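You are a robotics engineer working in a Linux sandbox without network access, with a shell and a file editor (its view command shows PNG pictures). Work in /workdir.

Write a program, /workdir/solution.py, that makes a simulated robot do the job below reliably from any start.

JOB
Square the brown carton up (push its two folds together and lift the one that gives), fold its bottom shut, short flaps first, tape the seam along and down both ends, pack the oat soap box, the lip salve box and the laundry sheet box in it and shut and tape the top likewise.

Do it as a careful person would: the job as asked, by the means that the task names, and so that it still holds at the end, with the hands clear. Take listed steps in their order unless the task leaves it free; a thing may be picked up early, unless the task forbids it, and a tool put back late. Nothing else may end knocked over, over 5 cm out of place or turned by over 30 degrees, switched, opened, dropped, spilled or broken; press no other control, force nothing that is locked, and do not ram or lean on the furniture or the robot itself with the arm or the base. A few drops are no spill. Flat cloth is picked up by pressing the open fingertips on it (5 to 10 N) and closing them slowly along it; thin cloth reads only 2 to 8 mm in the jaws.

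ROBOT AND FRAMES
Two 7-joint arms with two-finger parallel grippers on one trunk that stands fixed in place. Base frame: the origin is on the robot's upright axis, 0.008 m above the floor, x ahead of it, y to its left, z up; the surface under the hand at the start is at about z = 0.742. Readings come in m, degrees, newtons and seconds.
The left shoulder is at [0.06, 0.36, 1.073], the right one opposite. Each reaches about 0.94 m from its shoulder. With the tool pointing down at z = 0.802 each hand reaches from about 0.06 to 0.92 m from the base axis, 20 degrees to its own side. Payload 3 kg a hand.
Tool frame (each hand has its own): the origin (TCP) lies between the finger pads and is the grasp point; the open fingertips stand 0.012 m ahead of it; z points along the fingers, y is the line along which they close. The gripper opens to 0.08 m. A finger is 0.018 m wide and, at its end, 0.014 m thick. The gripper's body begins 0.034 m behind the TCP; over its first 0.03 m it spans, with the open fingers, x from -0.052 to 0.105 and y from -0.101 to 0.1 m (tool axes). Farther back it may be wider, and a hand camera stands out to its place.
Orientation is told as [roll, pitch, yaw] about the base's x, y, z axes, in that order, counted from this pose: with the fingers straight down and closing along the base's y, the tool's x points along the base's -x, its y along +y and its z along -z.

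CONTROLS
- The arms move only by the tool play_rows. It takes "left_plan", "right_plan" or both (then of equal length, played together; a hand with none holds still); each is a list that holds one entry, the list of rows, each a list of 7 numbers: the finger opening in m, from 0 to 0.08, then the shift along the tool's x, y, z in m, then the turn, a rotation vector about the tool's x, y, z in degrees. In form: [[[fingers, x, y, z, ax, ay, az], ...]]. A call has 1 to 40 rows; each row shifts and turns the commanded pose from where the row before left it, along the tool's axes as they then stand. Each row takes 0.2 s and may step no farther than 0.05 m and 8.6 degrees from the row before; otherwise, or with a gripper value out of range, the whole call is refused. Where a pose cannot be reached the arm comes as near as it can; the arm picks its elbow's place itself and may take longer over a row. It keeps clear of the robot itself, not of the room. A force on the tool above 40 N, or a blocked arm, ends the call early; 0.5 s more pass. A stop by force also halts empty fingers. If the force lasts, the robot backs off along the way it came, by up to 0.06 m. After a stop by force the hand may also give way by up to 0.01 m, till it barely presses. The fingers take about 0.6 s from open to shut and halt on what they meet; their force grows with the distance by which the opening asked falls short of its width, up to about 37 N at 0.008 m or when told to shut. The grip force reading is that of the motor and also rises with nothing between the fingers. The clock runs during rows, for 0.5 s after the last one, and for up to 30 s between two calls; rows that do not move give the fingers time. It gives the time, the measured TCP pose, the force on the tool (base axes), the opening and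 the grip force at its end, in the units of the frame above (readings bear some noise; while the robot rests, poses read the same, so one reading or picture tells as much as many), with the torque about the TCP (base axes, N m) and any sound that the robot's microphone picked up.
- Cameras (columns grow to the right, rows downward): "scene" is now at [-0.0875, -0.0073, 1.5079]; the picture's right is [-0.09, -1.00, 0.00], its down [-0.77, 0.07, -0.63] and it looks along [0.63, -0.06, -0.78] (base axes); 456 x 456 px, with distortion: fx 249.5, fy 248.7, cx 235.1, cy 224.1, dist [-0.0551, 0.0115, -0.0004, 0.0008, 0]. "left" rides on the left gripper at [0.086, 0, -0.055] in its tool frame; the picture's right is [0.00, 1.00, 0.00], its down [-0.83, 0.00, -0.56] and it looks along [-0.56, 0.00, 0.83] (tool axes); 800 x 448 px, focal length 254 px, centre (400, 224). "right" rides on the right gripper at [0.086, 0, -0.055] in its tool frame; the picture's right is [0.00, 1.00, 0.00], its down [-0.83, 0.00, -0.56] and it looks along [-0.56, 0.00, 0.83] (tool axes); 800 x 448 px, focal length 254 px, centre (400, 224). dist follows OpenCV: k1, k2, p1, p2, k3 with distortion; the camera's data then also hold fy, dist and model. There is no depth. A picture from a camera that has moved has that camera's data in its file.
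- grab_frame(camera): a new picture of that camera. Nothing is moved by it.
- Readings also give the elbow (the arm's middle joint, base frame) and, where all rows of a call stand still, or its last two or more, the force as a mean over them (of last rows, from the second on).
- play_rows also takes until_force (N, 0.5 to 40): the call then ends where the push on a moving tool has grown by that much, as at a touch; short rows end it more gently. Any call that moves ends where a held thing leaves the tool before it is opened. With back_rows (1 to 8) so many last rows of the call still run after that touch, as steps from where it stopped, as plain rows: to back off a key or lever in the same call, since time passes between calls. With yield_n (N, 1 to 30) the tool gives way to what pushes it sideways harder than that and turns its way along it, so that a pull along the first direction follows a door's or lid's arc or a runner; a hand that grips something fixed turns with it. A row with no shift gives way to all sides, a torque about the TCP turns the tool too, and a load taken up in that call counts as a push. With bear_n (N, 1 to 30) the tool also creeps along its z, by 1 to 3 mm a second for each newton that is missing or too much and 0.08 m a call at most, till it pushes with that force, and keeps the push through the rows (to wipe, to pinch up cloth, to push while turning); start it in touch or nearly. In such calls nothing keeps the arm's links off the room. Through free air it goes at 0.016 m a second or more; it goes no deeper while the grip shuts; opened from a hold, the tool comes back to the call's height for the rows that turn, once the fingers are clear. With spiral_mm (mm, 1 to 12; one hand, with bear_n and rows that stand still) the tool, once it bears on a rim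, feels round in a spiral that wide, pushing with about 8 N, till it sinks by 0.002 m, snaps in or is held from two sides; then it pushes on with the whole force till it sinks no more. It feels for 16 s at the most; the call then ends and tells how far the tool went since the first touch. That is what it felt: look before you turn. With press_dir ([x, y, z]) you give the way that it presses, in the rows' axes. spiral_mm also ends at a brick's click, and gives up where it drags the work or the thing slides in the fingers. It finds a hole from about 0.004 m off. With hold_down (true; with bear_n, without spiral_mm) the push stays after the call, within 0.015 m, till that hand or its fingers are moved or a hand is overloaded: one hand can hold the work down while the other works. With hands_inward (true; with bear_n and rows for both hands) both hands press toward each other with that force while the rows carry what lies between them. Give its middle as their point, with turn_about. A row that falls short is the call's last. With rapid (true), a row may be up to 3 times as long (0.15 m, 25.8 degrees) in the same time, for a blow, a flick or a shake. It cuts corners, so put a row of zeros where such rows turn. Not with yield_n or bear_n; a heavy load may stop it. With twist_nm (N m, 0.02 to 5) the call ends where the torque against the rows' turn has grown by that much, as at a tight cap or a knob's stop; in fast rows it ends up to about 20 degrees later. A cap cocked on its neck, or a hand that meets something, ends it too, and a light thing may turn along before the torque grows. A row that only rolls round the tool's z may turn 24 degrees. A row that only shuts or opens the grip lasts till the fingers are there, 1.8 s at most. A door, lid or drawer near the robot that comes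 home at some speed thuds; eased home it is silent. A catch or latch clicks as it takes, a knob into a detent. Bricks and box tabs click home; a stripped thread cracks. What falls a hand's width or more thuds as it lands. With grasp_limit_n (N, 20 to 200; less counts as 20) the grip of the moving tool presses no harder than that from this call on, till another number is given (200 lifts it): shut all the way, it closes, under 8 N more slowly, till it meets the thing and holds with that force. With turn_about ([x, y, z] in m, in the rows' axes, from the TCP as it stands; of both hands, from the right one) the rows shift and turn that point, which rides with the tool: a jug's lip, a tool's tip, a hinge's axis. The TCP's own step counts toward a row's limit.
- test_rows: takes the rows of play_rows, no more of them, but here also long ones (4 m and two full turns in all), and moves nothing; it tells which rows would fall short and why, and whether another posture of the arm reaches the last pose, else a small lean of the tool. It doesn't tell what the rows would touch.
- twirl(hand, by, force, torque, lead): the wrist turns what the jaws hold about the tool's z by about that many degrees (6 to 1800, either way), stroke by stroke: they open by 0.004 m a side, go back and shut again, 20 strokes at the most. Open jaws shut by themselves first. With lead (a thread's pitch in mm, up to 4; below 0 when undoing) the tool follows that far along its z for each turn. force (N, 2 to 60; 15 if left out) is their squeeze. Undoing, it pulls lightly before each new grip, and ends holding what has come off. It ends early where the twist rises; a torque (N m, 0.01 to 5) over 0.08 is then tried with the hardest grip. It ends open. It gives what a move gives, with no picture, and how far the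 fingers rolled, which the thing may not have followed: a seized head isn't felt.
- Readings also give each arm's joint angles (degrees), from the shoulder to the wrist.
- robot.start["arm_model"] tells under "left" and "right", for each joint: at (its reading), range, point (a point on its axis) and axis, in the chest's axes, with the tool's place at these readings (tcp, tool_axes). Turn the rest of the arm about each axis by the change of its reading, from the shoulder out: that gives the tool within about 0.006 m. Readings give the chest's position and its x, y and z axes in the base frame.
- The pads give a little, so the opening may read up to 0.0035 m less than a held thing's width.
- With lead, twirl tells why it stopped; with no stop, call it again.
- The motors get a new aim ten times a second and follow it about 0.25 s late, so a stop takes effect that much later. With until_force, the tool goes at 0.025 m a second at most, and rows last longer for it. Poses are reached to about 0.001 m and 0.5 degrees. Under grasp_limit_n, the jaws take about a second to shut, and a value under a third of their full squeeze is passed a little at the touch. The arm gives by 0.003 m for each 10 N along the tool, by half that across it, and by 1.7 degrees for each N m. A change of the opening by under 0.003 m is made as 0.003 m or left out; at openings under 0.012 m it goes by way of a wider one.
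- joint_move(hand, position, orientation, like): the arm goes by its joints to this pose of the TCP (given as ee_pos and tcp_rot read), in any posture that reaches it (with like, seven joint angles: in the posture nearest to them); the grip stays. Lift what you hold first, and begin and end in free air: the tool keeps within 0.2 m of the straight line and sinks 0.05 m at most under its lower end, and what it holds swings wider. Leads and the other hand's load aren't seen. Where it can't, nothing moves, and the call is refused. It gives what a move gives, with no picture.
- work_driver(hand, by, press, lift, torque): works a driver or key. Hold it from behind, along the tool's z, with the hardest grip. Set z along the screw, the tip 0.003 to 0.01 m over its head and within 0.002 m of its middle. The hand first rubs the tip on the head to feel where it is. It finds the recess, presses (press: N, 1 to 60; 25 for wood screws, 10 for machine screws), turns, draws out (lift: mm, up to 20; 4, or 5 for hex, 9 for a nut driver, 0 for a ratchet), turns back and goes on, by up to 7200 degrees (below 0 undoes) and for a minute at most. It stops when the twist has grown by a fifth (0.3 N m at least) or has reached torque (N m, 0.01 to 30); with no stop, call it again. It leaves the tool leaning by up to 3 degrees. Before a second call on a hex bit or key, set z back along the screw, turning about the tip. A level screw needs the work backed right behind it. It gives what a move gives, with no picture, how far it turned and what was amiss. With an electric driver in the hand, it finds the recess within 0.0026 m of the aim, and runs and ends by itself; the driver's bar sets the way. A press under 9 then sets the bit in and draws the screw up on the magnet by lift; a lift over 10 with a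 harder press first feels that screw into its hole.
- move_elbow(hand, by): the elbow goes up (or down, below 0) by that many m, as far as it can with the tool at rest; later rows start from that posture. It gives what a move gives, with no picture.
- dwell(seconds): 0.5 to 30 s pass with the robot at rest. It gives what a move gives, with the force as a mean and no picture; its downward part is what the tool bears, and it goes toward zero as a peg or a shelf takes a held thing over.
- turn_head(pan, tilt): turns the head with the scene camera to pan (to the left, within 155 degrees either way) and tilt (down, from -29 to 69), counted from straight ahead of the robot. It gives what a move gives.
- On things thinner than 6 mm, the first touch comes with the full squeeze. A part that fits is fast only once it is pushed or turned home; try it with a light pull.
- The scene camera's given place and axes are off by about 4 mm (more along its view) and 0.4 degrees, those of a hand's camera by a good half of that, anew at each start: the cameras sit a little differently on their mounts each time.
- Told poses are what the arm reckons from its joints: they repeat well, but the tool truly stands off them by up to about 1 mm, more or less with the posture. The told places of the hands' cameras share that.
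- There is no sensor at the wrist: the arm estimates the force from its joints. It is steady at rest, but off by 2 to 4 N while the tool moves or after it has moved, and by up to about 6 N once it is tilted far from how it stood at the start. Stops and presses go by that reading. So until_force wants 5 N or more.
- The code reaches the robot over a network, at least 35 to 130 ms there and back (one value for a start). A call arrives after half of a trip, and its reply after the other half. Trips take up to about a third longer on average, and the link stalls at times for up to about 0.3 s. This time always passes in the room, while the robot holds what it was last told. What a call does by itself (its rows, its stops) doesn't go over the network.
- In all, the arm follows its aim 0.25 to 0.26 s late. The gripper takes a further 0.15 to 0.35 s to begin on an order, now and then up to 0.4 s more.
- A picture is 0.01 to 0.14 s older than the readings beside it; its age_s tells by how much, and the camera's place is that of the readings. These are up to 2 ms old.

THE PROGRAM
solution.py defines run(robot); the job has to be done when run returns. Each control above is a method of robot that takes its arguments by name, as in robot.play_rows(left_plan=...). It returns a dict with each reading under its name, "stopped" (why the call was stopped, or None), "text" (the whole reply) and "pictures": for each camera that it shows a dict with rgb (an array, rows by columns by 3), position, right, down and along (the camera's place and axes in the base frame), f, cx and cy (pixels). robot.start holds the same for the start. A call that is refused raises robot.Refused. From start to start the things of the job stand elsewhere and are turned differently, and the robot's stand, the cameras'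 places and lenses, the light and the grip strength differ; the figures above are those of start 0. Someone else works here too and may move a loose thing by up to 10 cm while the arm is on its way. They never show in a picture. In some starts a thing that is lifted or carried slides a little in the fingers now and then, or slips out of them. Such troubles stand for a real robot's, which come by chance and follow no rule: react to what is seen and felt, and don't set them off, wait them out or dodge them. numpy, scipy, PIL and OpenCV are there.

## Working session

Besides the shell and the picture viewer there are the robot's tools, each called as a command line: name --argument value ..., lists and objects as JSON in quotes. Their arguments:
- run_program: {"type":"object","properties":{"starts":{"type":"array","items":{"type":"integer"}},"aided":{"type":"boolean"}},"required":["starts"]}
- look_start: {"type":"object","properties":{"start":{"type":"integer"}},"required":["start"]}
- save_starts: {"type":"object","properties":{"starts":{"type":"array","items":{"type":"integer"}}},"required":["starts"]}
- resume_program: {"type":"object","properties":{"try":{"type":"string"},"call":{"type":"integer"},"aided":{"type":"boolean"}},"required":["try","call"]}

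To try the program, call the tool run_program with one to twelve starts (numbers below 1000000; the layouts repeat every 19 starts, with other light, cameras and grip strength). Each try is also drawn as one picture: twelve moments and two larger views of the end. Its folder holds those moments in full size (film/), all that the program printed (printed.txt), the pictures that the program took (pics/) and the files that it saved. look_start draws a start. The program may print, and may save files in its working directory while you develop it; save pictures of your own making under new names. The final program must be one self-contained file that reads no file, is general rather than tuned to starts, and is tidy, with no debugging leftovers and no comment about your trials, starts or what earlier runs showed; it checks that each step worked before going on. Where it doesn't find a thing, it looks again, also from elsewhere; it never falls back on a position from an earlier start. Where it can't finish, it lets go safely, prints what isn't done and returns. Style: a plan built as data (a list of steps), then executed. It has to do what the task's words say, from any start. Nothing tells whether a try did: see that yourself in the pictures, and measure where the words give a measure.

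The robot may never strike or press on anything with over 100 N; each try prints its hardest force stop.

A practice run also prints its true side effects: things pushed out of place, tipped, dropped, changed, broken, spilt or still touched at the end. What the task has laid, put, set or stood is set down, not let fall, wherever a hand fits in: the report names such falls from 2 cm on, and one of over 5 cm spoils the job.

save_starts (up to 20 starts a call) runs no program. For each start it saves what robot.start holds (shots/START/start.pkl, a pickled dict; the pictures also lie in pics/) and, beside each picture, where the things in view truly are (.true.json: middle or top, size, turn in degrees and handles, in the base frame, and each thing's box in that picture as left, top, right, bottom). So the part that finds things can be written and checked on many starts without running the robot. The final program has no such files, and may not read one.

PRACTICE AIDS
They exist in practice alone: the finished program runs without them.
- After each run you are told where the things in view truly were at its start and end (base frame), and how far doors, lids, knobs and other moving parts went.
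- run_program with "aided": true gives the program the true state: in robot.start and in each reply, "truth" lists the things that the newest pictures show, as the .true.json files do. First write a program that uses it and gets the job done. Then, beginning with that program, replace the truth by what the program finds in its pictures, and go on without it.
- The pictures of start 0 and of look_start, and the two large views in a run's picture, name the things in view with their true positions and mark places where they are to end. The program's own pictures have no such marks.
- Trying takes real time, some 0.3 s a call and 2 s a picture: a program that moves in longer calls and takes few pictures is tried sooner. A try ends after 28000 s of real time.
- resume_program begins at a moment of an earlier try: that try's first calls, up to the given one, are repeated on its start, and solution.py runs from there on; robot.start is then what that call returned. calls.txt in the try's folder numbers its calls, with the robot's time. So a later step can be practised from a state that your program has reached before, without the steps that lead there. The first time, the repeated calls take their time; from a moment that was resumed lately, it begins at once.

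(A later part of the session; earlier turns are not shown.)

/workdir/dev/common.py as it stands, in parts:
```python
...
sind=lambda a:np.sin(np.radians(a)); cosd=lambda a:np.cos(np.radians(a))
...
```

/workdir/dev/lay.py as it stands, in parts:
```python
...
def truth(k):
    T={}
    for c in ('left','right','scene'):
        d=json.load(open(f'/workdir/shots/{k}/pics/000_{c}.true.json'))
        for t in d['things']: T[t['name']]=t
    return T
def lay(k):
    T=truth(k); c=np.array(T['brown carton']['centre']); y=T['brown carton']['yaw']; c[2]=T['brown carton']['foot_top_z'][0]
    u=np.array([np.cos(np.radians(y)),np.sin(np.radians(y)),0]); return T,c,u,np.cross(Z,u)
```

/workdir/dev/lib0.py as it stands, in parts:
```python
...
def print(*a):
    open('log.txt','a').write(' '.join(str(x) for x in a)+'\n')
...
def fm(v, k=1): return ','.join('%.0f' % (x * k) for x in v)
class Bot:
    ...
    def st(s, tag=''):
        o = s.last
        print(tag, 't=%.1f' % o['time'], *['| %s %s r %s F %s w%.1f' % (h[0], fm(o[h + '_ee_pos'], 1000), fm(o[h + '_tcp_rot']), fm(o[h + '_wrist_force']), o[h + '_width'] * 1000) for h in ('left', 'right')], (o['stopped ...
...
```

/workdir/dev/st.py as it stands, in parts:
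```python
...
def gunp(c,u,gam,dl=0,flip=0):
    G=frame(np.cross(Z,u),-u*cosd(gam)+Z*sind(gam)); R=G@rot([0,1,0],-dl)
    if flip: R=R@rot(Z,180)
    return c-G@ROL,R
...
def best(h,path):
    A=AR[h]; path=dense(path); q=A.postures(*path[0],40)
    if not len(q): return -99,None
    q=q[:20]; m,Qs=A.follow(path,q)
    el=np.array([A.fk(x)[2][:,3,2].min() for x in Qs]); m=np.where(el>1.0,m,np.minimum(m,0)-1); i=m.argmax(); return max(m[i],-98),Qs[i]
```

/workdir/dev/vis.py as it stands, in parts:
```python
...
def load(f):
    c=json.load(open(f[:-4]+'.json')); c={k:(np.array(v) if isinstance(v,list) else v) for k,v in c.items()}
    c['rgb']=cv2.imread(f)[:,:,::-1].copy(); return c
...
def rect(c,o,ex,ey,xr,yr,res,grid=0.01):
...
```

```bash
cd /workdir && cat dev/e9.py dev/e10.py dev/e11.py dev/e12.py
```

```text
def run(robot):
    b = Bot(robot)
    C=np.array(b.T['brown carton back wall']['pivot']); c=np.array(b.T['brown carton']['centre']); zt=0.7423
    u=unit((C-c)*[1,1,0]); c[2]=zt; A=c-0.11*u; B=c+0.11*u; v=np.cross(Z,u)
    RL=frame(-Z*cosd(8)+u*sind(8),-u); RR=lean(u,Z,78)
    L=lambda p:at(p,RL,0.06,TIP*[-1,1,1]); Rr=lambda p:at(p,RR,0.05)
    hl=0.0036*Z; hr=0.0085*Z
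    b.go(left=[L(A-0.012*u+0.1*Z),L(A-0.012*u+0.02*Z)],right=[Rr(B+0.162*u+0.1*Z),Rr(B+0.162*u+0.02*Z)])
    b.go(left=[L(A-0.012*u+hl),L(A+hl+0.011*u)],right=[Rr(B+0.162*u+hr),Rr(B+0.139*u+hr)],v=0.003); b.st()
    th=2
    def arc(t1):
        nonlocal th
        n=int(np.ceil(abs(t1-th)/2)); aa=np.linspace(th,t1,n+1)[1:]
        pre=lambda a:np.interp(a,[6,20,35],[0.011,0.005,0.003])
        back=lambda a:max(0,0.036-0.068/np.tan(np.radians(a)))
        b.go(right=[Rr(B+hl+(0.1495-pre(a))*(u*cosd(a)+Z*sind(a))) for a in aa],left=[L(A+hl+(pre(a)-back(a))*u) for a in aa]); th=t1
    for t in (55,70,85): arc(t)
    b.go(left=[(b.cmd['left'][0]-0.01*u,),(b.cmd['left'][0]-0.02*u+0.05*Z,),(b.cmd['left'][0]-0.15*u+0.2*Z,)],v=0.02); b.st(); b.tr()
    def where():
        A=np.array(b.T['brown carton']['centre'])-0.11*u; A[2]=zt; return A,A+0.22*u
    A,B=where(); th=b.T['brown carton left wall']['now']
    def over(t1,pre):
        nonlocal th
        n=int(np.ceil(abs(t1-th)/3)); aa=np.linspace(th,t1,n+1)[1:]
        b.go(right=[Rr(B+hl+(0.1495-pre)*(u*cosd(a)+Z*sind(a))) for a in aa]); th=t1
    over(105,0.002); over(118,0.001); over(133,0.0); b.tr(); over(95,0.0); over(75,-0.003)
    b.go(right=[(b.cmd['right'][0]+0.02*u+0.01*Z,),([0.55,-0.45,1.05],rpy(0,0,0))]); b.st(); b.tr()
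    f=nm(b,'back bottom flap'); p=np.array(f['pivot'])-0.054*v; M=p+0.105*v-0.0745*Z; print(f)
    R=frame(v,-u)
    b.go(left=[([0.45,-0.1,1.1],rpy(0,0,-86)),(p-0.07*v+0.12*Z,R)]); b.st(); print(Q(b,'left')); b.tr()
    b.go(left=[(p-0.06*v,R,0.04),(p,R)],v=0.02); b.tr('left'); b.grip('left',0.0); b.st()
    G=np.array([0.58,-0.15,M[2]]); yaw=30
    def carry(a,lift):
        T=rot(Z,yaw*a/90)@rot(np.cross(Z,v),a); z=(M[2]-zt)*(cosd(a)-1)+0.127*sind(a)+lift
        return (M+(G-M)*a/90+z*Z+T@(p-M),T@R)
    for seq in ([(0,0.015)]+[(a,0.02) for a in range(5,46,5)],[(a,0.02) for a in range(50,91,5)],[(90,0.004),(90,0.001)]):
        b.go(left=[carry(*x) for x in seq],v=0.02); b.st(); b.tr('left'); print(Q(b,'left'))
    b.grip('left',0.04); b.go(left=[(b.cmd['left'][0]+0.06*Z,),([0.5,0.05,1.08],rpy(0,0,30))]); b.tr('scene left',full=True)
    M,u,v=standing(b,zt); print(M,u)
    S=lambda phi,**k:dict(left=short_pose(M,-u,-v,0.1735,phi,**k),right=short_pose(M,u,-v,0.1735,phi,**k))
    s=S(0,gap=0.03); b.go(**{h:[(s[h][0]+0.08*Z,*s[h][1:]),s[h]] for h in s})
    def fold(a0,a1):
        ps=[S(a) for a in np.linspace(a0,a1,int(abs(a1-a0)/7.5)+1)]; b.go(**{h:[p[h] for p in ps] for h in s},v=0.008); b.st(a1); b.tr()
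    fold(0,45); fold(45,90); fold(90,30); fold(30,110); fold(110,130); fold(130,50)
def run(robot):
    b = Bot(robot); zt=0.7423
    b.go(**{h:(b.cmd[h][0]+0.14*Z,) for h in b.cmd}); b.tr('scene')
    M,u,v=standing(b,zt); print(M,u); hz=0.1775
    rr=lambda phi:np.interp(phi,[0,45,90],[0.055,0.055,0.045])
    S=lambda phi,**k:dict(left=long_pose(M-0.02*u,v,hz,phi,r=rr(phi),**k),right=long_pose(M+0.02*u,-v,hz,phi,r=rr(phi),**k))
    s=S(0,gap=0.02)
    b.go(left=[(b.cmd['left'][0],rpy(0,0,-50)),(s['left'][0]+0.08*Z,*s['left'][1:])]); print(Q(b,'left'))
    b.go(**{h:[(s[h][0]+0.08*Z,*s[h][1:]),s[h]] for h in s})
    def fold(a0,a1):
        ps=[S(a) for a in np.linspace(a0,a1,int(abs(a1-a0)/5)+1)]; b.go(**{h:[p[h] for p in ps] for h in s},v=0.008); b.st(a1); b.tr('scene')
    fold(0,25); fold(25,45); fold(45,65); fold(65,90); fold(90,96)
    Bp=lambda du,**k:long_pose(M+du*u,v,hz,90,**k)
    b.go(left=Bp(-0.075,r=0.05,w=0.02,gap=-0.004),right=long_pose(M+0.075*u,-v,hz,90,r=0.05,w=0.02,gap=-0.004),v=0.005); b.st(); b.tr()
    b.go(left=[Bp(-0.075,r=0.0765,w=0.02,gap=-0.003),Bp(-0.075,r=0.0765,le=0,w=0.02,gap=-0.007)],v=0.004); b.st(); b.tr('scene left')
    b.go(right=(b.cmd['right'][0]+0.08*Z-0.05*v,)); b.st(); b.tr('scene right',full=True)
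def run(robot):
    b = Bot(robot); zt=0.7423
    b.go(left=(b.cmd['left'][0]+0.1*Z,),right=([0.6,-0.5,1.05],rpy(0,0,0),0.06)); b.tr('scene')
    M,u,v=standing(b,zt); print(M,u); hz=0.179
    g=np.array([0.66,-0.597,0.771])+0.056*np.array([cosd(2),sind(2),0]); R=rpy(0,0,2)
    b.go(left=hold_pose(M,u,-0.07,0.26),right=(g+0.08*Z,R)); b.go(left=hold_pose(M,u,-0.07,hz-0.008,w=0.06),right=(g,R),v=0.008); b.st(); print(Q(b,'left')); b.grip('right',0)
    b.tr('scene left')
    P=lambda a,z,gam:gun_pose(M+a*u+z*Z,u,gam)
    b.go(right=[(g+0.3*Z,R),P(0.2,0.2,135),P(0.14,hz-0.06,135)]); b.st(); print(Q(b,'right')); b.tr('scene right',gun=True)
    b.go(right=P(0.11,hz-0.06,135),v=0.002,until_force=6); b.st(); b.tr('right',gun=True)
    a=(b.pose('right')[0]+b.pose('right')[1]@ROL-M)@u; print(a)
    b.go(right=P(a-0.003,hz,135),v=0.005); b.st(); b.tr('right')
    r=a-0.003-0.112
    b.go(right=[P(0.112+r*cosd(t),hz+r*sind(t),135-t*75/90) for t in range(0,91,10)],v=0.02,a=5); b.st(); b.tr('right left'); print(Q(b,'right'))
    b.go(right=P(0.03,hz+0.004,60),v=0.005); b.st(); b.tr('scene right left',full=True)
def run(robot):
    b = Bot(robot); zt=0.7423
    M=np.array([0.558,-0.140,zt]); u=unit([0.73,-0.683,0]); v=np.cross(Z,u); hz=0.1785
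    P=lambda a,z,gam:gun_pose(M+a*u+z*Z,u,gam)
    b.go(right=[P(0.03,hz+0.06,60),P(0.18,hz+0.06,110)],v=0.02); b.st('lift'); b.tr('left scene')
    b.go(left=hold_pose(M,u,-0.07,0.22,w=0.06),v=0.01); b.st('free'); b.tr('left')
    b.go(left=hold_pose(M,u,-0.07,hz-0.005,w=0.06),right=P(0.14,hz-0.06,135),v=0.01); b.st('air')
    b.go(right=P(0.118,hz-0.06,135),v=0.004); b.st('touch'); b.tr()
    for z in (0.045,0.03,0.015,0.0): b.go(right=P(0.118,hz-z,135),v=0.005); b.st(z)
    b.tr()
    for z in (0.03,0.06): b.go(right=P(0.118,hz-z,135),v=0.005); b.st(z)
    b.go(right=[P(0.15,hz-0.06,135),P(0.2,hz+0.02,110)],v=0.02); b.tr('left')
    b.go(right=[([0.65,-0.55,1.05],rpy(0,0,0))]); 
    b.go(left=[hold_pose(M,u,-0.07,0.3,w=0.06)]); b.tr('left')
    b.go(right=[([0.68,-0.36,1.0],rpy(0,0,30))]);b.tr('right')
```

```bash
cd /workdir && cat dev/kin.py dev/off.py dev/st.py dev/lay.py dev/vis.py last.sh
```

```text
class Arm:
    def __init__(s, m, chest):
        s.at = np.radians(m['at']); s.lo, s.hi = np.radians(m['range']).T
        s.pt = np.array(m['point']) + chest; s.ax = np.array([unit(a) for a in m['axis']])
        s.tcp = np.array(m['tcp']) + chest; s.R = Rot.from_matrix(np.array(m['tool_axes']).T).as_matrix()
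        s.K = np.array([np.cross(np.eye(3), a) for a in s.ax]); s.K2 = s.K @ s.K
    def fk(s, q):
        q = np.atleast_2d(q); n = len(q); R = np.tile(np.eye(3), (n, 1, 1)); t = np.zeros((n, 3)); P = []; A = []
        for i in range(7):
            P.append(R @ s.pt[i] + t); A.append(R @ s.ax[i]); d = (q[:, i] - s.at[i])[:, None, None]
            R = R @ (np.eye(3) + np.sin(d) * s.K[i] + (1 - np.cos(d)) * s.K2[i]); t = P[-1] - R @ s.pt[i]
        return R @ s.tcp + t, R @ s.R, np.stack(P, 1), np.stack(A, 1)
    def ik(s, p, R, q, it=40, centre=0.1):
        q = np.atleast_2d(q).copy(); mid = (s.lo + s.hi) / 2; half = (s.hi - s.lo) / 2
        for k in range(it):
            x, X, P, A = s.fk(q)
            e = np.hstack([p - x, 0.3 * Rot.from_matrix(R @ X.transpose(0, 2, 1)).as_rotvec()])
            if k == it - 1: break
            J = np.concatenate([np.cross(A, x[:, None] - P), 0.3 * A], 2).transpose(0, 2, 1)
            g = -centre * ((q - mid) / half) ** 5 * (k < it - 5)
            d = g + (J.transpose(0, 2, 1) @ np.linalg.solve(J @ J.transpose(0, 2, 1) + 2e-4 * np.eye(6), (e - (J @ g[..., None])[..., 0])[..., None]))[..., 0]
            q = np.clip(q + d / np.maximum(1, np.abs(d).max(1, keepdims=True) / 0.4), s.lo, s.hi)
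        return q, np.linalg.norm(e, axis=1)
    def margin(s, q): return np.degrees(np.minimum(q - s.lo, s.hi - q).min(-1))
    def postures(s, p, R, n=40):
        rng = np.random.default_rng(0); q = rng.uniform(s.lo, s.hi, (n, 7)); q[:, [0, 2]] *= 0.35; q[:, 1] = np.abs(q[:, 1]) * 0.6
        q, e = s.ik(p, R, q, 60); q = q[e < 0.001]
        return q[np.argsort(-s.margin(q))]
    def follow(s, path, q):
        m = np.full(len(q), 180.0); Q = []
        for p, R in path:
            q, e = s.ik(p, R, q, 10); m = np.minimum(m, np.where(e < 0.002, s.margin(q), -1000 * e)); Q.append(q)
        return m, np.stack(Q, 1)
import pickle,builtins
exec(open('/workdir/dev/lib0.py').read()); exec(open('/workdir/dev/kin.py').read()); print=builtins.print
S=pickle.load(open('/workdir/shots/0/start.pkl','rb'))
AR={h:Arm(S['arm_model'][h],np.array(S['chest position'])) for h in ('left','right')}
exec(open('/workdir/dev/off.py').read()); exec(open('/workdir/dev/common.py').read())
zt=0.75
def gunp(c,u,gam,dl=0,flip=0):
    G=frame(np.cross(Z,u),-u*cosd(gam)+Z*sind(gam)); R=G@rot([0,1,0],-dl)
    if flip: R=R@rot(Z,180)
    return c-G@ROL,R
def dense(path,d=0.03,a=6):
    out=[path[0][:2]]
    for g in path[1:]:
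        p,R=out[-1]; rv=Rot.from_matrix(R.T@g[1]).as_rotvec(); n=int(max(np.linalg.norm(g[0]-p)/d,np.degrees(np.linalg.norm(rv))/a))+1
        out+=[(p+(g[0]-p)*i/n,R@Rot.from_rotvec(rv*i/n).as_matrix()) for i in range(1,n+1)]
    return out
def best(h,path):
    A=AR[h]; path=dense(path); q=A.postures(*path[0],40)
    if not len(q): return -99,None
    q=q[:20]; m,Qs=A.follow(path,q)
    el=np.array([A.fk(x)[2][:,3,2].min() for x in Qs]); m=np.where(el>1.0,m,np.minimum(m,0)-1); i=m.argmax(); return max(m[i],-98),Qs[i]
import json
def truth(k):
    T={}
    for c in ('left','right','scene'):
        d=json.load(open(f'/workdir/shots/{k}/pics/000_{c}.true.json'))
        for t in d['things']: T[t['name']]=t
    return T
def lay(k):
    T=truth(k); c=np.array(T['brown carton']['centre']); y=T['brown carton']['yaw']; c[2]=T['brown carton']['foot_top_z'][0]
    u=np.array([np.cos(np.radians(y)),np.sin(np.radians(y)),0]); return T,c,u,np.cross(Z,u)
import numpy as np, cv2, json
def load(f):
    c=json.load(open(f[:-4]+'.json')); c={k:(np.array(v) if isinstance(v,list) else v) for k,v in c.items()}
    c['rgb']=cv2.imread(f)[:,:,::-1].copy(); return c
def proj(c,P):
    d=np.asarray(P,float)-c['position']; z=d@c['along']; x=d@c['right']/z; y=d@c['down']/z
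    if 'dist' in c:
        k1,k2,p1,p2,k3=c['dist']; r=x*x+y*y; g=1+r*(k1+r*(k2+r*k3))
        x,y=x*g+2*p1*x*y+p2*(r+2*x*x),y*g+p1*(r+2*y*y)+2*p2*x*y
    return np.stack([c['cx']+c['f']*x,c['cy']+c.get('fy',c['f'])*y],-1)
def ray(c,u,v):
    d=c['along']+c['right']*(u-c['cx'])/c['f']+c['down']*(v-c['cy'])/c.get('fy',c['f']); return d/np.linalg.norm(d)
def rect(c,o,ex,ey,xr,yr,res,grid=0.01):
    xs=np.arange(xr[0],xr[1],res); ys=np.arange(yr[1],yr[0],-res)
    X,Y=np.meshgrid(xs,ys); P=np.asarray(o)+X[...,None]*np.asarray(ex)+Y[...,None]*np.asarray(ey)
    uv=(proj(c,P)-0.5).astype(np.float32)
    im=cv2.remap(c['rgb'][:,:,::-1],uv[...,0],uv[...,1],cv2.INTER_CUBIC).copy()
    if grid:
        ov=im.copy()
        for k in range(int(np.ceil(xr[0]/grid)),int(xr[1]/grid)+1):
            u=int((k*grid-xr[0])/res); cv2.line(ov,(u,0),(u,len(ys)),(255,255,0),1)
            if k%2==0: cv2.putText(im,str(round(k*grid*1000)),(u,12),0,0.4,(0,255,255),1);cv2.putText(ov,str(round(k*grid*1000)),(u,12),0,0.4,(0,255,255),1)
        for k in range(int(np.ceil(yr[0]/grid)),int(yr[1]/grid)+1):
            v=int((yr[1]-k*grid)/res); cv2.line(ov,(0,v),(len(xs),v),(255,255,0),1)
            if k%2==0: cv2.putText(im,str(round(k*grid*1000)),(0,v),0,0.4,(0,255,255),1);cv2.putText(ov,str(round(k*grid*1000)),(0,v),0,0.4,(0,255,255),1)
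        im=cv2.addWeighted(im,0.8,ov,0.2,0)
    return im
#!/bin/bash
# last.sh pattern cols scale : montage of last run
D=$(ls -d runs/* | tail -1)
sed 's/ [bt][bflr]=-\?[01]\(\.[0-9]\)\?\b//g' $D/log.txt | grep -v "box'\?, 'centre\|'name': 'toil\|leaflet\|'name': 'red" | sed "s/, 'box': .*//; s/'moves': 'turns', //; s/, 'shut_open.*//; s/{'name': 'brown carton//; s/'handles': \[\[[^]]*\]\], //"; python3 mont.py m.png ${2:-3} ${3:-1} $(ls $D/pics/*${1}*.png | grep -v 000_)
```

View /workdir/start0/pics/000_scene.png

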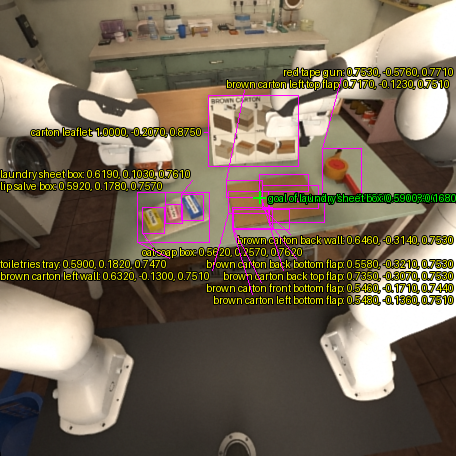

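```bash
cd /workdir && ls runs/021_start0 runs/021_start0/pics runs/021_start0/film; cat runs/021_start0/log.txt; cat runs/021_start0/printed.txt | head -30; cat runs/020_start0/log.txt | cut -c1-300; cat mont.py
```

```text
runs/021_start0:
calls.txt
film
film.png
log.txt
pics
printed.txt
solution.py

runs/021_start0/film:
00_138s.png
01_148s.png
02_158s.png
03_167s.png
04_178s.png
05_187s.png
06_187s.png
07_188s.png
08_195s.png
09_200s.png
10_212s.png
11_212s.png

runs/021_start0/pics:
120_left.json
120_left.png
123_left.json
123_left.png
124_scene.json
124_scene.png
126_left.json
126_left.png
129_scene.json
129_scene.png
134_scene.json
134_scene.png
138_left.json
138_left.png
141_left.json
141_left.png
144_right.json
144_right.png
TEXT ['heard: snap']
lift t=187.4 | l 504,-90,936 r 0,51,136 F 1,0,5 w60.3 | r 756,-327,1129 r -89,69,137 F -4,2,-6 w22.0 
    bb=88.9 bf=88.8 bl=89.6 tf=1.1 tl=0 tr=-0 wb=90.3 wl=89.7 wr=89.7 ('bro', [0.505, -0.196, 0.869], -43.0, 90)
free t=189.2 | l 505,-91,975 r -0,50,137 F 3,-0,-0 w60.3 | r 756,-327,1129 r -90,69,137 F -4,1,-4 w22.0 
    bb=88.9 bf=88.8 bl=89.6 tf=1.1 tl=0 tr=-0 wb=90.3 wl=89.7 wr=89.7 ('bro', [0.505, -0.196, 0.869], -43.0, 90)
air t=193.4 | l 505,-91,936 r -0,51,137 F 1,2,18 w60.4 | r 766,-336,956 r -90,44,137 F -4,1,-5 w22.0 
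touch t=195.2 | l 505,-92,936 r -0,51,137 F 1,0,18 w60.4 | r 751,-325,955 r -90,45,136 F 2,-3,-5 w22.0 
    bb=89 bf=88.9 bl=89.6 tf=0.8 tl=-0 tr=0 wb=90.3 wl=89.7 wr=89.7 ('bro', [0.499, -0.19, 0.869], -43.0, 90)
0.045 t=196.5 | l 505,-91,936 r -0,51,137 F 1,0,18 w60.4 | r 751,-324,970 r -90,45,136 F -1,-3,-8 w22.0 
TEXT ['heard: rip']
0.03 t=197.6 | l 505,-92,936 r -0,51,137 F 1,0,18 w60.4 | r 751,-324,985 r -90,45,136 F -0,-2,-7 w22.0 
TEXT ['heard: rip']
0.015 t=198.8 | l 505,-91,936 r -0,51,137 F 1,0,18 w60.4 | r 751,-325,1000 r -90,45,136 F 0,-3,-7 w22.0 
TEXT ['heard: rip']
0.0 t=200.0 | l 505,-91,936 r -0,51,137 F 1,0,18 w60.4 | r 751,-324,1014 r -90,45,136 F 1,-2,-7 w22.0 
    bb=89 bf=88.9 bl=89.6 tf=0.8 tl=-0 tr=0 wb=90.3 wl=89.7 wr=89.7 ('bro', [0.498, -0.189, 0.869], -43.0, 90)
TEXT ['heard: rip']
0.03 t=201.8 | l 505,-92,936 r -0,51,137 F 1,0,19 w60.4 | r 751,-324,985 r -90,45,136 F 1,-2,-2 w22.0 
TEXT ['heard: rip']
0.06 t=203.6 | l 505,-91,936 r -0,51,137 F 1,0,18 w60.4 | r 751,-325,956 r -90,45,136 F 1,-4,-2 w22.0 
TEXT ['right hand out of reach, approached as far as the arm can: row 2 (row 2: joint 2, 5, 6 at its end (1 is at the shoulder); short by 0.007 m and 0.0 degrees)']
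SHORT right
    bb=89 bf=88.9 bl=89.6 tf=0.8 tl=-0 tr=0 wb=90.3 wl=89.7 wr=89.7 ('bro', [0.499, -0.189, 0.869], -43.0, 90)
TEXT ['right hand out of reach, approached as far as the arm can: row 1 (row 1: joint 2, 5, 6 at its end (1 is at the shoulder); short by 0.011 m and 8.0 degrees)']
SHORT right
    bb=89 bf=88.9 bl=89.6 br=89.6 tl=-0 tr=0 wb=90.3 wl=89.7 wr=89.7 ('bro', [0.499, -0.189, 0.869], -43.0, 90)
TEXT ['heard: snap']
    bb=89 bf=88.9 bl=89.6 br=89.6 tf=0.8 tl=-0 tr=0 wb=90.3 wl=89.7 wr=89.7 ('bro', [0.492, -0.182, 0.869], -43.0, 90)
    bb=51.8 bf=51.4 bl=87.3 br=87.4 tf=2 tl=0 tr=-0 wb=90.5 wl=89.5 wr=89.5 ('bro', [0.504, -0.197, 0.869], -43.0, 90)
[ 0.557  -0.1415  0.7423] [ 0.727  -0.6866  0.    ]
 t=148.0 | l 504,-90,935 r -0,51,136 F 2,1,30 w60.3 | r 716,-594,769 r 0,0,2 F 0,1,-1 w60.2 
5,26,37,117,-144,11,-50
    bb=90.3 bf=90.3 bl=90.1 br=90 tf=1.2 tl=0 tr=-0 wb=90.4 wl=89.6 wr=89.6 ('bro', [0.505, -0.196, 0.869], -43.0, 90)
TEXT ['right hand out of reach, approached as far as the arm can: row 30 (row 30: joint 6 at its end (1 is at the shoulder); short by 0.003 m and 2.0 degrees)']
SHORT right
 t=158.2 | l 504,-90,935 r -0,51,136 F -1,1,28 w60.3 | r 808,-396,1046 r -89,38,130 F -4,1,-6 w22.0 
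-53,86,76,63,-153,-32,-58
    bb=90.3 bf=90.3 bl=90.1 br=90 tf=1.2 tl=0 tr=-0 wb=90.4 wl=89.6 wr=89.6 ('bro', [0.505, -0.196, 0.869], -43.0, 90) ('red', [0.793, -0.384, 1.009], 130.0, 89)
STOP stopped in row 16 (right hand): the force on the tool changed by as much as was asked; the commanded pose now 
 t=170.8 | l 504,-90,938 r -0,51,136 F 2,2,9 w60.4 | r 757,-334,977 r -90,44,136 F -2,-1,-4 w22.0 stopped in row 16 (right hand)
    bb=86.7 bf=86.7 bl=89.5 br=89.5 tf=1.2 tl=0 tr=-0 wb=90.5 wl=89.5 wr=89.5 ('bro', [0.505, -0.196, 0.869], -43.0, 90) ('red', [0.744, -0.326, 0.938], 136.0, 90)
0.12289445216714869
 t=173.4 | l 504,-90,938 r -0,51,136 F 2,2,7 w60.4 | r 756,-329,1026 r -90,44,136 F -4,-1,-6 w22.0 
    bb=87.3 bf=87.2 bl=89.5 br=89.5 tf=1.1 tl=0 tr=-0 wb=90.6 wl=89.4 ('bro', [0.505, -0.196, 0.869], -43.0, 90)
 t=177.9 | l 504,-90,937 r 0,51,136 F 2,1,6 w60.4 | r 595,-177,1107 r 90,60,-43 F -2,-2,-2 w22.0 
    bb=88.2 bf=87.9 bl=89.6 br=89.6 tf=1.1 tl=0 tr=-0 wb=90.3 wl=89.7 ('bro', [0.505, -0.196, 0.869], -43.0, 90)
-75,92,91,129,-162,7,-139
TEXT ['heard: rip, rip, rip']
 t=182.1 | l 504,-90,936 r -0,51,136 F 2,1,5 w60.3 | r 536,-120,1106 r 90,59,-43 F -2,0,4 w21.9 
    bb=88.9 bf=88.8 bl=89.6 br=89.6 tf=1.1 tl=0 tr=-0 wb=90.3 wl=89.7 ('bro', [0.505, -0.196, 0.869], -43.0, 90)
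       {'name': 'brown carton', 'centre': [0.505, -0.196, 0.869], 'size': [0.22, 0.101, 0.004], 'yaw': -43.0, 'tilt': 90, 'foot_top_z': [0.818, 0.919]}
       {'name': 'oat soap box', 'centre': [0.562, 0.257, 0.762], 'size': [0.088, 0.055, 0.032], 'yaw': -156.0, 'tilt': 0, 'foot_top_z': [0.746, 0.778]}
       {'name': 'brown carton inside', 'top': [0.558, -0.14, 0.913], 'size': [0.208, 0.138], 'yaw': -43.0}
       {'name': 'lip salve box', 'centre': [0.592, 0.178, 0.757], 'size': [0.075, 0.05, 0.022], 'yaw': -165.0, 'tilt': 0, 'foot_top_z': [0.746, 0.768]}
       {'name': 'laundry sheet box', 'centre': [0.619, 0.103, 0.761], 'size': [0.105, 0.052, 0.03], 'yaw': -158.0, 'tilt': 0, 'foot_top_z': [0.746, 0.776]}
       {'name': 'brown carton left bottom flap', 'centre': [0.504, -0.09, 0.916], 'handles': [[0.542, -0.093, 0.916]], 'moves': 'turns', 'axis': [0.69, 0.73, 0.0], 'pivot': [0.476, -0.063, 0.916], 'now': 89.6, 'shut_open': [90.0, 0.0]}
       {'name': 'red tape gun', 'centre': [0.559, -0.147, 1.082], 'size': [0.307, 0.125, 0.058], 'yaw': -44.0, 'tilt': 90, 'foot_top_z': [0.918, 1.246], 'handles': [[0.514, -0.103, 1.153]]}
       {'name': 'brown carton left wall', 'centre': [0.476, -0.063, 0.869], 'moves': 'turns', 'axis': [0.0, 0.0, 1.0], 'pivot': [0.529, -0.01, 0.869], 'now': 89.7, 'shut_open': [90.0, 0.0]}
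       {'name': 'brown carton front bottom flap', 'centre': [0.531, -0.168, 0.92], 'handles': [[0.526, -0.122, 0.921]], 'moves': 'turns', 'axis': [-0.73, 0.68, 0.0], 'pivot': [0.505, -0.196, 0.919], 'now': 88.8, 'shut_open': [90.0, 0.0]}
       {'name': 'brown carton back bottom flap', 'centre': [0.584, -0.112, 0.92], 'handles': [[0.59, -0.158, 0.921]], 'moves': 'turns', 'axis': [0.73, -0.68, 0.0], 'pivot': [0.611, -0.084, 0.919], 'now': 88.9, 'shut_open': [90.0, 0.0]}
       {'name': 'brown carton back wall', 'centre': [0.611, -0.084, 0.869], 'moves': 'turns', 'axis': [0.0, 0.0, 1.0], 'pivot': [0.69, -0.161, 0.869], 'now': 90.3, 'shut_open': [90.0, 0.0]}
       {'name': 'brown carton right bottom flap', 'centre': [0.612, -0.19, 0.916], 'handles': [[0.574, -0.187, 0.916]], 'moves': 'turns', 'axis': [-0.69, -0.73, 0.0], 'pivot': [0.64, -0.216, 0.916], 'now': 89.6, 'shut_open': [90.0, 0.0]}
       {'name': 'brown carton left top flap', 'centre': [0.476, -0.063, 0.784], 'handles': [[0.476, -0.063, 0.754]], 'moves': 'turns', 'axis': [-0.69, -0.73, 0.0], 'pivot': [0.476, -0.063, 0.822], 'now': 0.0, 'shut_open': [90.0, 0.0]}
       {'name': 'brown carton front top flap', 'centre': [0.506, -0.195, 0.78], 'handles': [[0.506, -0.195, 0.75]], 'moves': 'turns', 'axis': [0.73, -0.68, 0.0], 'pivot': [0.505, -0.196, 0.818], 'now': 1.1, 'shut_open': [90.0, 0.0]}
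       {'name': 'brown carton right top flap', 'centre': [0.64, -0.216, 0.784], 'handles': [[0.64, -0.216, 0.754]], 'moves': 'turns', 'axis': [0.69, 0.73, 0.0], 'pivot': [0.64, -0.216, 0.822], 'now': -0.0, 'shut_open': [90.0, 0.0]}
       {'name': 'toiletries tray', 'centre': [0.59, 0.182, 0.747], 'size': [0.17, 0.26, 0.01], 'yaw': -160.0, 'tilt': 0, 'foot_top_z': [0.742, 0.752]}
import os,sys,cv2,glob,numpy as np
# mont.py out cols scale files...
out,cols,sc=sys.argv[1],int(sys.argv[2]),float(sys.argv[3]); fs=sys.argv[4:]
ims=[]
for f in fs:
    i=cv2.imread(f)
    if ('left' in f or 'right' in f) and i.shape[1]==800: i=i[::-1,::-1].copy()
    if 'scene' in f and i.shape[1]==456 and 'FULL' not in os.environ: i=cv2.resize(i[90:258,120:420],None,fx=8/3,fy=8/3,interpolation=cv2.INTER_CUBIC)
    i=cv2.resize(i,None,fx=sc,fy=sc,interpolation=cv2.INTER_AREA if sc<1 else cv2.INTER_CUBIC)
    cv2.putText(i,f.split('/')[-1][:-4],(5,15),0,0.5,(0,255,255),1); ims.append(i)
H=max(i.shape[0] for i in ims);W=max(i.shape[1] for i in ims)
ims=[np.pad(i,((0,H-i.shape[0]),(0,W-i.shape[1]),(0,0))) for i in ims]
while len(ims)%cols: ims.append(ims[0]*0)
cv2.imwrite(out,np.vstack([np.hstack(ims[r:r+cols]) for r in range(0,len(ims),cols)]))
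```

```bash
cd /workdir && python3 mont.py m.png 2 1 runs/021_start0/pics/141_left.png runs/021_start0/pics/144_right.png runs/021_start0/pics/126_left.png runs/021_start0/pics/134_scene.png
```

```text
(no output)
```

View /workdir/m.png

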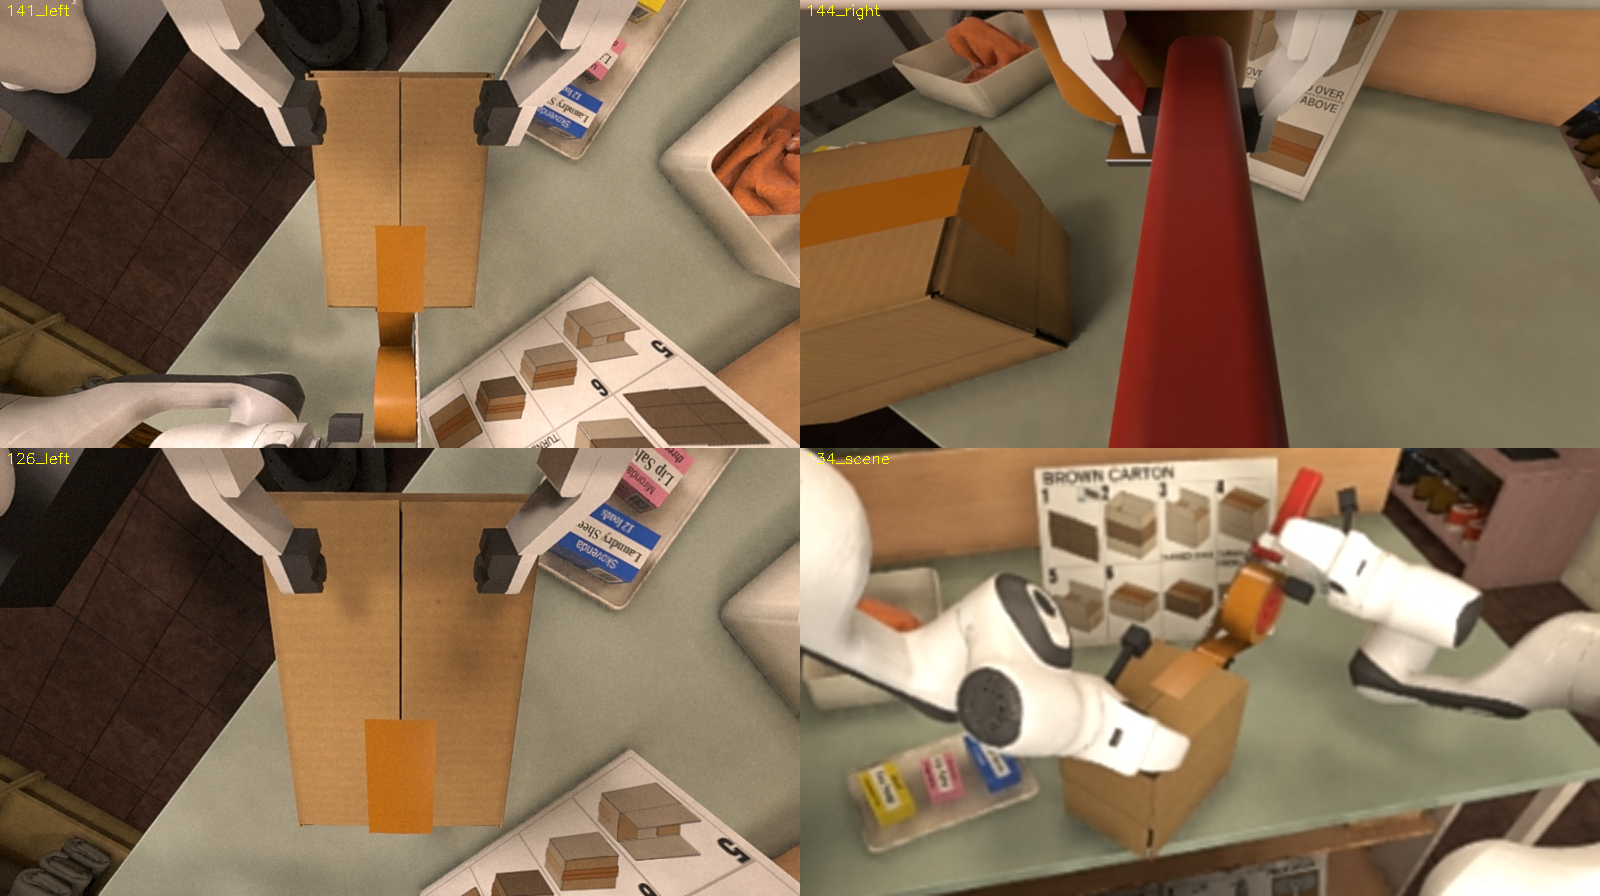

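```bash
cd /workdir && for r in 002 003 004 020; do echo $r; ls runs/${r}_start0/pics/*.png | xargs -n1 basename | tr '\n' ' '; echo; done; python3 - <<'E'
import json,glob
for f in sorted(glob.glob('/workdir/runs/00[234]*/pics/*right.json')):
    c=json.load(open(f)); print(f[14:],[round(x,2) for x in c['position']],[round(x,2) for x in c['along']])
E
```

```text
002
000_left.png 000_right.png 000_scene.png 002_right.png 004_right.png 007_right.png 009_right.png 013_right.png 017_right.png 020_right.png 023_right.png 024_scene.png 
003
000_left.png 000_right.png 000_scene.png 002_right.png 004_right.png 009_right.png 012_right.png 014_left.png 016_left.png 020_left.png 022_left.png 026_left.png 031_left.png 
004
000_left.png 000_right.png 000_scene.png 006_right.png 007_left.png 010_scene.png 012_scene.png 014_scene.png 016_scene.png 018_scene.png 020_scene.png 023_scene.png 
020
092_right.png 094_scene.png 099_scene.png 100_left.png 103_scene.png 104_right.png 108_right.png 110_right.png 113_right.png 114_left.png 116_scene.png 117_right.png 118_left.png 
002_start0/pics/000_right.json [0.54, -0.27, 1.08] [0.56, 0.0, -0.83]
002_start0/pics/002_right.json [0.72, -0.21, 1.02] [0.92, 0.0, -0.39]
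002_start0/pics/004_right.json [0.75, -0.45, 1.0] [0.43, 0.0, -0.9]
002_start0/pics/007_right.json [0.76, -0.44, 0.9] [0.81, 0.01, -0.58]
002_start0/pics/009_right.json [0.82, -0.32, 0.92] [0.29, -0.56, -0.78]
002_start0/pics/013_right.json [0.82, -0.59, 0.93] [0.28, 0.56, -0.77]
002_start0/pics/017_right.json [0.68, -0.42, 0.83] [0.28, 0.56, -0.78]
002_start0/pics/020_right.json [0.4, -0.41, 0.82] [0.56, 0.0, -0.83]
002_start0/pics/023_right.json [0.39, -0.08, 0.82] [0.56, -0.0, -0.83]
003_start0/pics/000_right.json [0.54, -0.27, 1.08] [0.56, 0.0, -0.83]
003_start0/pics/002_right.json [0.7, -0.55, 1.0] [0.21, -0.0, -0.98]
003_start0/pics/004_right.json [0.58, -0.61, 0.83] [0.56, 0.06, -0.83]
003_start0/pics/009_right.json [0.57, -0.61, 1.03] [0.56, 0.06, -0.83]
003_start0/pics/012_right.json [0.5, -0.28, 0.93] [0.01, 0.57, -0.82]
004_start0/pics/000_right.json [0.54, -0.27, 1.08] [0.56, 0.0, -0.83]
004_start0/pics/006_right.json [0.66, -0.51, 0.81] [-0.05, 0.56, -0.83]
```

```bash
cd /workdir && python3 mont.py m.png 2 1 runs/003_start0/pics/002_right.png runs/002_start0/pics/009_right.png runs/002_start0/pics/013_right.png runs/020_start0/pics/114_left.png
```

```text
(no output)
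```

View /workdir/m.png

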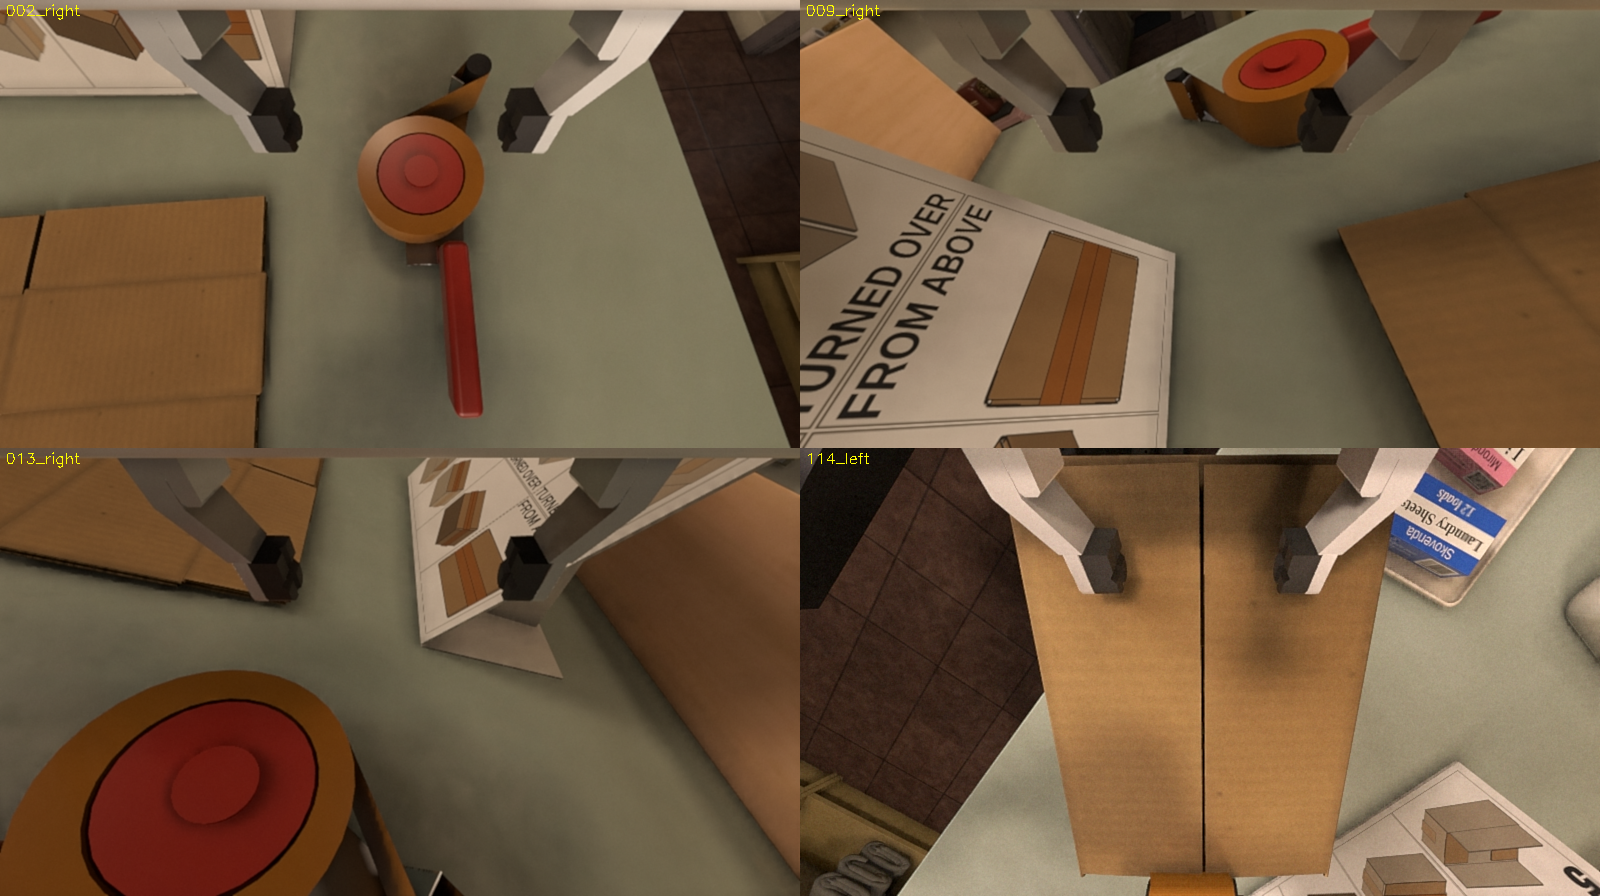

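```bash
cd /workdir && cat > /tmp/a.py <<'E'
exec(open('/workdir/dev/st.py').read()); exec(open('/workdir/dev/lay.py').read())
for k in range(19):
    T=truth(k)
    try: T,c,u,v=lay(k)
    except Exception as e: print(k,'?',[n for n in T]); continue
    F=c+0.0745*u; s='%2d F %s az %4.0f'%(k,fm(F,1000),np.degrees(np.arctan2(v[1],v[0])))
    if 'carton leaflet' in T:
        L=T['carton leaflet']; s+=' | leaf %s yaw %4.0f'%(fm(np.array(L['centre'][:2])-F[:2],1000),L['yaw'])
    if 'toiletries tray' in T:
        L=T['toiletries tray']; y=L['yaw']; a=np.array([cosd(y),sind(y),0]); b=np.cross(Z,a); cs=[np.array(L['centre'])+i*0.085*a+j*0.13*b-F for i in(-1,1) for j in(-1,1)]
        s+=' | tray %s yaw %4.0f maxu %4.0f'%(fm(np.array(L['centre'][:2]),1000),y,max(x@u for x in cs)*1000)
    if 'red tape gun' in T:
        L=T['red tape gun']; s+=' | gun %s yaw %4.0f'%(fm(L['handles'][0][:2],1000),L['yaw'])
    print(s)
E
python3 /tmp/a.py
```

```text
 0 F 640,-239,742 az    4 | leaf 360,32 yaw  -89 | tray 590,182 yaw -160 maxu -275 | gun 660,-597 yaw    2
 1 F 600,-111,760 az  -17 | leaf 348,45 yaw  -95 | tray 543,244 yaw   67 maxu -225
 2 F 567,-351,757 az    5 | tray 573,96 yaw -152 maxu -292 | gun 504,-671 yaw    9
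 3 F 732,-156,743 az   12 | tray 687,250 yaw   21 maxu -265
 4 F 621,-238,759 az   -6 | tray 597,232 yaw  -90 maxu -367
 5 F 549,-121,758 az   -8 | leaf 374,73 yaw  -95 | tray 554,266 yaw   43 maxu -236 | gun 493,-440 yaw  -13
 6 F 592,-256,745 az   31 | tray 542,300 yaw -135 maxu -356
 7 F 670,-289,751 az   17 | tray 666,146 yaw  -15 maxu -262 | gun 621,-613 yaw    3
 8 F 738,-171,749 az   11 | tray 712,201 yaw   70 maxu -230 | gun 576,-558 yaw  -10
 9 F 662,-348,751 az   27 | tray 690,100 yaw  -14 maxu -233 | gun 586,-670 yaw   21
10 F 638,-164,760 az    2 | tray 643,232 yaw   87 maxu -300
11 F 713,-194,756 az    7 | tray 725,148 yaw  -59 maxu -207 | gun 674,-571 yaw   -5
12 ? ['oat soap box', 'brown carton inside', 'lip salve box', 'laundry sheet box', 'brown carton back wall', 'brown carton back bottom flap', 'brown carton back top flap', 'brown carton front bottom flap', 'toiletries tray', 'brown carton left wall', 'brown carton front top flap', 'brown carton left bottom flap', 'red tape gun', 'brown carton left top flap', 'carton leaflet']
13 F 683,-347,751 az  -19 | tray 727,14 yaw   57 maxu -242 | gun 544,-665 yaw  -14
14 F 598,-107,741 az   -8 | tray 578,267 yaw   55 maxu -233 | gun 531,-459 yaw  -12
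15 F 679,-265,758 az   -9 | tray 686,105 yaw  -79 maxu -242
16 F 659,-359,754 az  -10 | tray 635,-3 yaw   10 maxu -196
17 F 589,-244,748 az   29 | tray 643,122 yaw -179 maxu -139
18 F 597,-271,744 az   31 | tray 559,152 yaw -135 maxu -236
```

```bash
cd /workdir && cat > /tmp/a.py <<'E'
exec(open('/workdir/dev/st.py').read())
import sys
from multiprocessing import Pool
def stroke(M,az,H,dl,g0=80):
    v=np.array([cosd(az),sind(az),0]); u=np.cross(v,Z); M=np.array([*M,zt])
    P=lambda a,z,g:gunp(M+a*u+z*Z,u,g,dl)
    return [P(0.14,H-0.055,g0),P(0.12,H+0.008,g0),P(0,H+0.008,g0),P(-0.11,H+0.008,50),P(-0.122,H,40),P(-0.122,H-0.055,38),P(-0.15,H-0.055,38)]
AZ=(30,45,60,75,90,105,120)
def f(a):
    M,dl=a
    return '%.2f %.2f dl%2d '%(*M,dl)+' '.join('%4.0f'%min(best('right',stroke(M,az,H,dl))[0] for H in (0.178,0.105)) for az in AZ)
print('                ',AZ)
with Pool(2) as p:
    for s in p.imap(f,[((x,y),dl) for dl in (0,25) for x in (0.55,0.61,0.67,0.73) for y in (-0.1,-0.2,-0.3,-0.4)]): print(s)
E
time OMP_NUM_THREADS=1 python3 /tmp/a.py
```

```text
                 (30, 45, 60, 75, 90, 105, 120)
0.55 -0.10 dl 0  -98  -98  -51    4  -39    7   22
0.55 -0.20 dl 0  -84  -98   -7  -98  -33   12   30
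0.55 -0.30 dl 0  -98  -28  -81  -98    5   22   41
0.55 -0.40 dl 0  -57  -67  -98    4   18   37   41
0.61 -0.10 dl 0  -98  -98    2   12    7   17   25
0.61 -0.20 dl 0  -97  -83    8    2    6   21   30
0.61 -0.30 dl 0  -98    7    2   -9   13   31   26
0.61 -0.40 dl 0  -33    3  -41    8   25   33  -99
0.67 -0.10 dl 0  -96  -79    9   20   17  -99  -99
0.67 -0.20 dl 0  -98  -44   17   12   16  -99  -99
0.67 -0.30 dl 0  -84   12   11    9   22  -99  -99
0.67 -0.40 dl 0  -15   13    7   17   25  -99  -99
0.73 -0.10 dl 0  -90  -46   16   29  -99  -99  -99
0.73 -0.20 dl 0  -98    2   26   21  -99  -99  -99
0.73 -0.30 dl 0  -73   16   22   19  -99  -99  -99
0.73 -0.40 dl 0    1   23   18   12  -99  -99  -99
0.55 -0.10 dl25   12   17    2  -78  -66  -98    9
0.55 -0.20 dl25   19    9  -74  -98  -98  -15   16
0.55 -0.30 dl25    9  -24  -98  -98  -70   11   28
0.55 -0.40 dl25   -3  -98  -98  -98    7   24   44
0.61 -0.10 dl25   15   15  -34  -26    3    2   18
0.61 -0.20 dl25   18    5  -98   -9  -98    7   25
0.61 -0.30 dl25   14  -56  -30  -84  -14   17   37
0.61 -0.40 dl25  -11  -64  -73  -79   11   29   43
0.67 -0.10 dl25   20   10  -98    4   11   13  -99
0.67 -0.20 dl25   18   -5  -71    8    4   16  -99
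0.67 -0.30 dl25    9  -98    7    3    8   24  -99
0.67 -0.40 dl25  -27  -36    4    2   18  -99  -99
0.73 -0.10 dl25   23    6  -98   11   19  -99  -99
0.73 -0.20 dl25   16  -23  -35   17   15  -99  -99
0.73 -0.30 dl25    6  -98   11   12  -99  -99  -99
0.73 -0.40 dl25  -35  -20   13   12  -99  -99  -99
real	0m14.189s
user	0m27.884s
sys	0m0.063s
```

```bash
cd /workdir && cat > /tmp/a.py <<'E'
exec(open('/workdir/dev/vis.py').read())
ims=[]
for k in range(19):
    c=load(f'/workdir/shots/{k}/pics/000_scene.png')
    im=rect(c,[0,0,0.75],[0,-1,0],[1,0,0],(-0.5,0.9),(0.25,1.1),0.0036,grid=0)
    for x in (0.4,0.6,0.8):
        for y in (0.2,0,-0.2,-0.4,-0.6): cv2.circle(im,(int((0.5-y)/0.0036),int((1.1-x)/0.0036)),1,(255,255,0) if y else (0,0,255),-1)
    cv2.putText(im,str(k),(3,228),0,0.6,(0,255,255),2); ims.append(im)
ims.append(ims[0]*0)
cv2.imwrite('m.png',np.vstack([np.hstack(ims[i:i+4]) for i in range(0,20,4)]))
E
python3 /tmp/a.py
```

```text
(no output)
```

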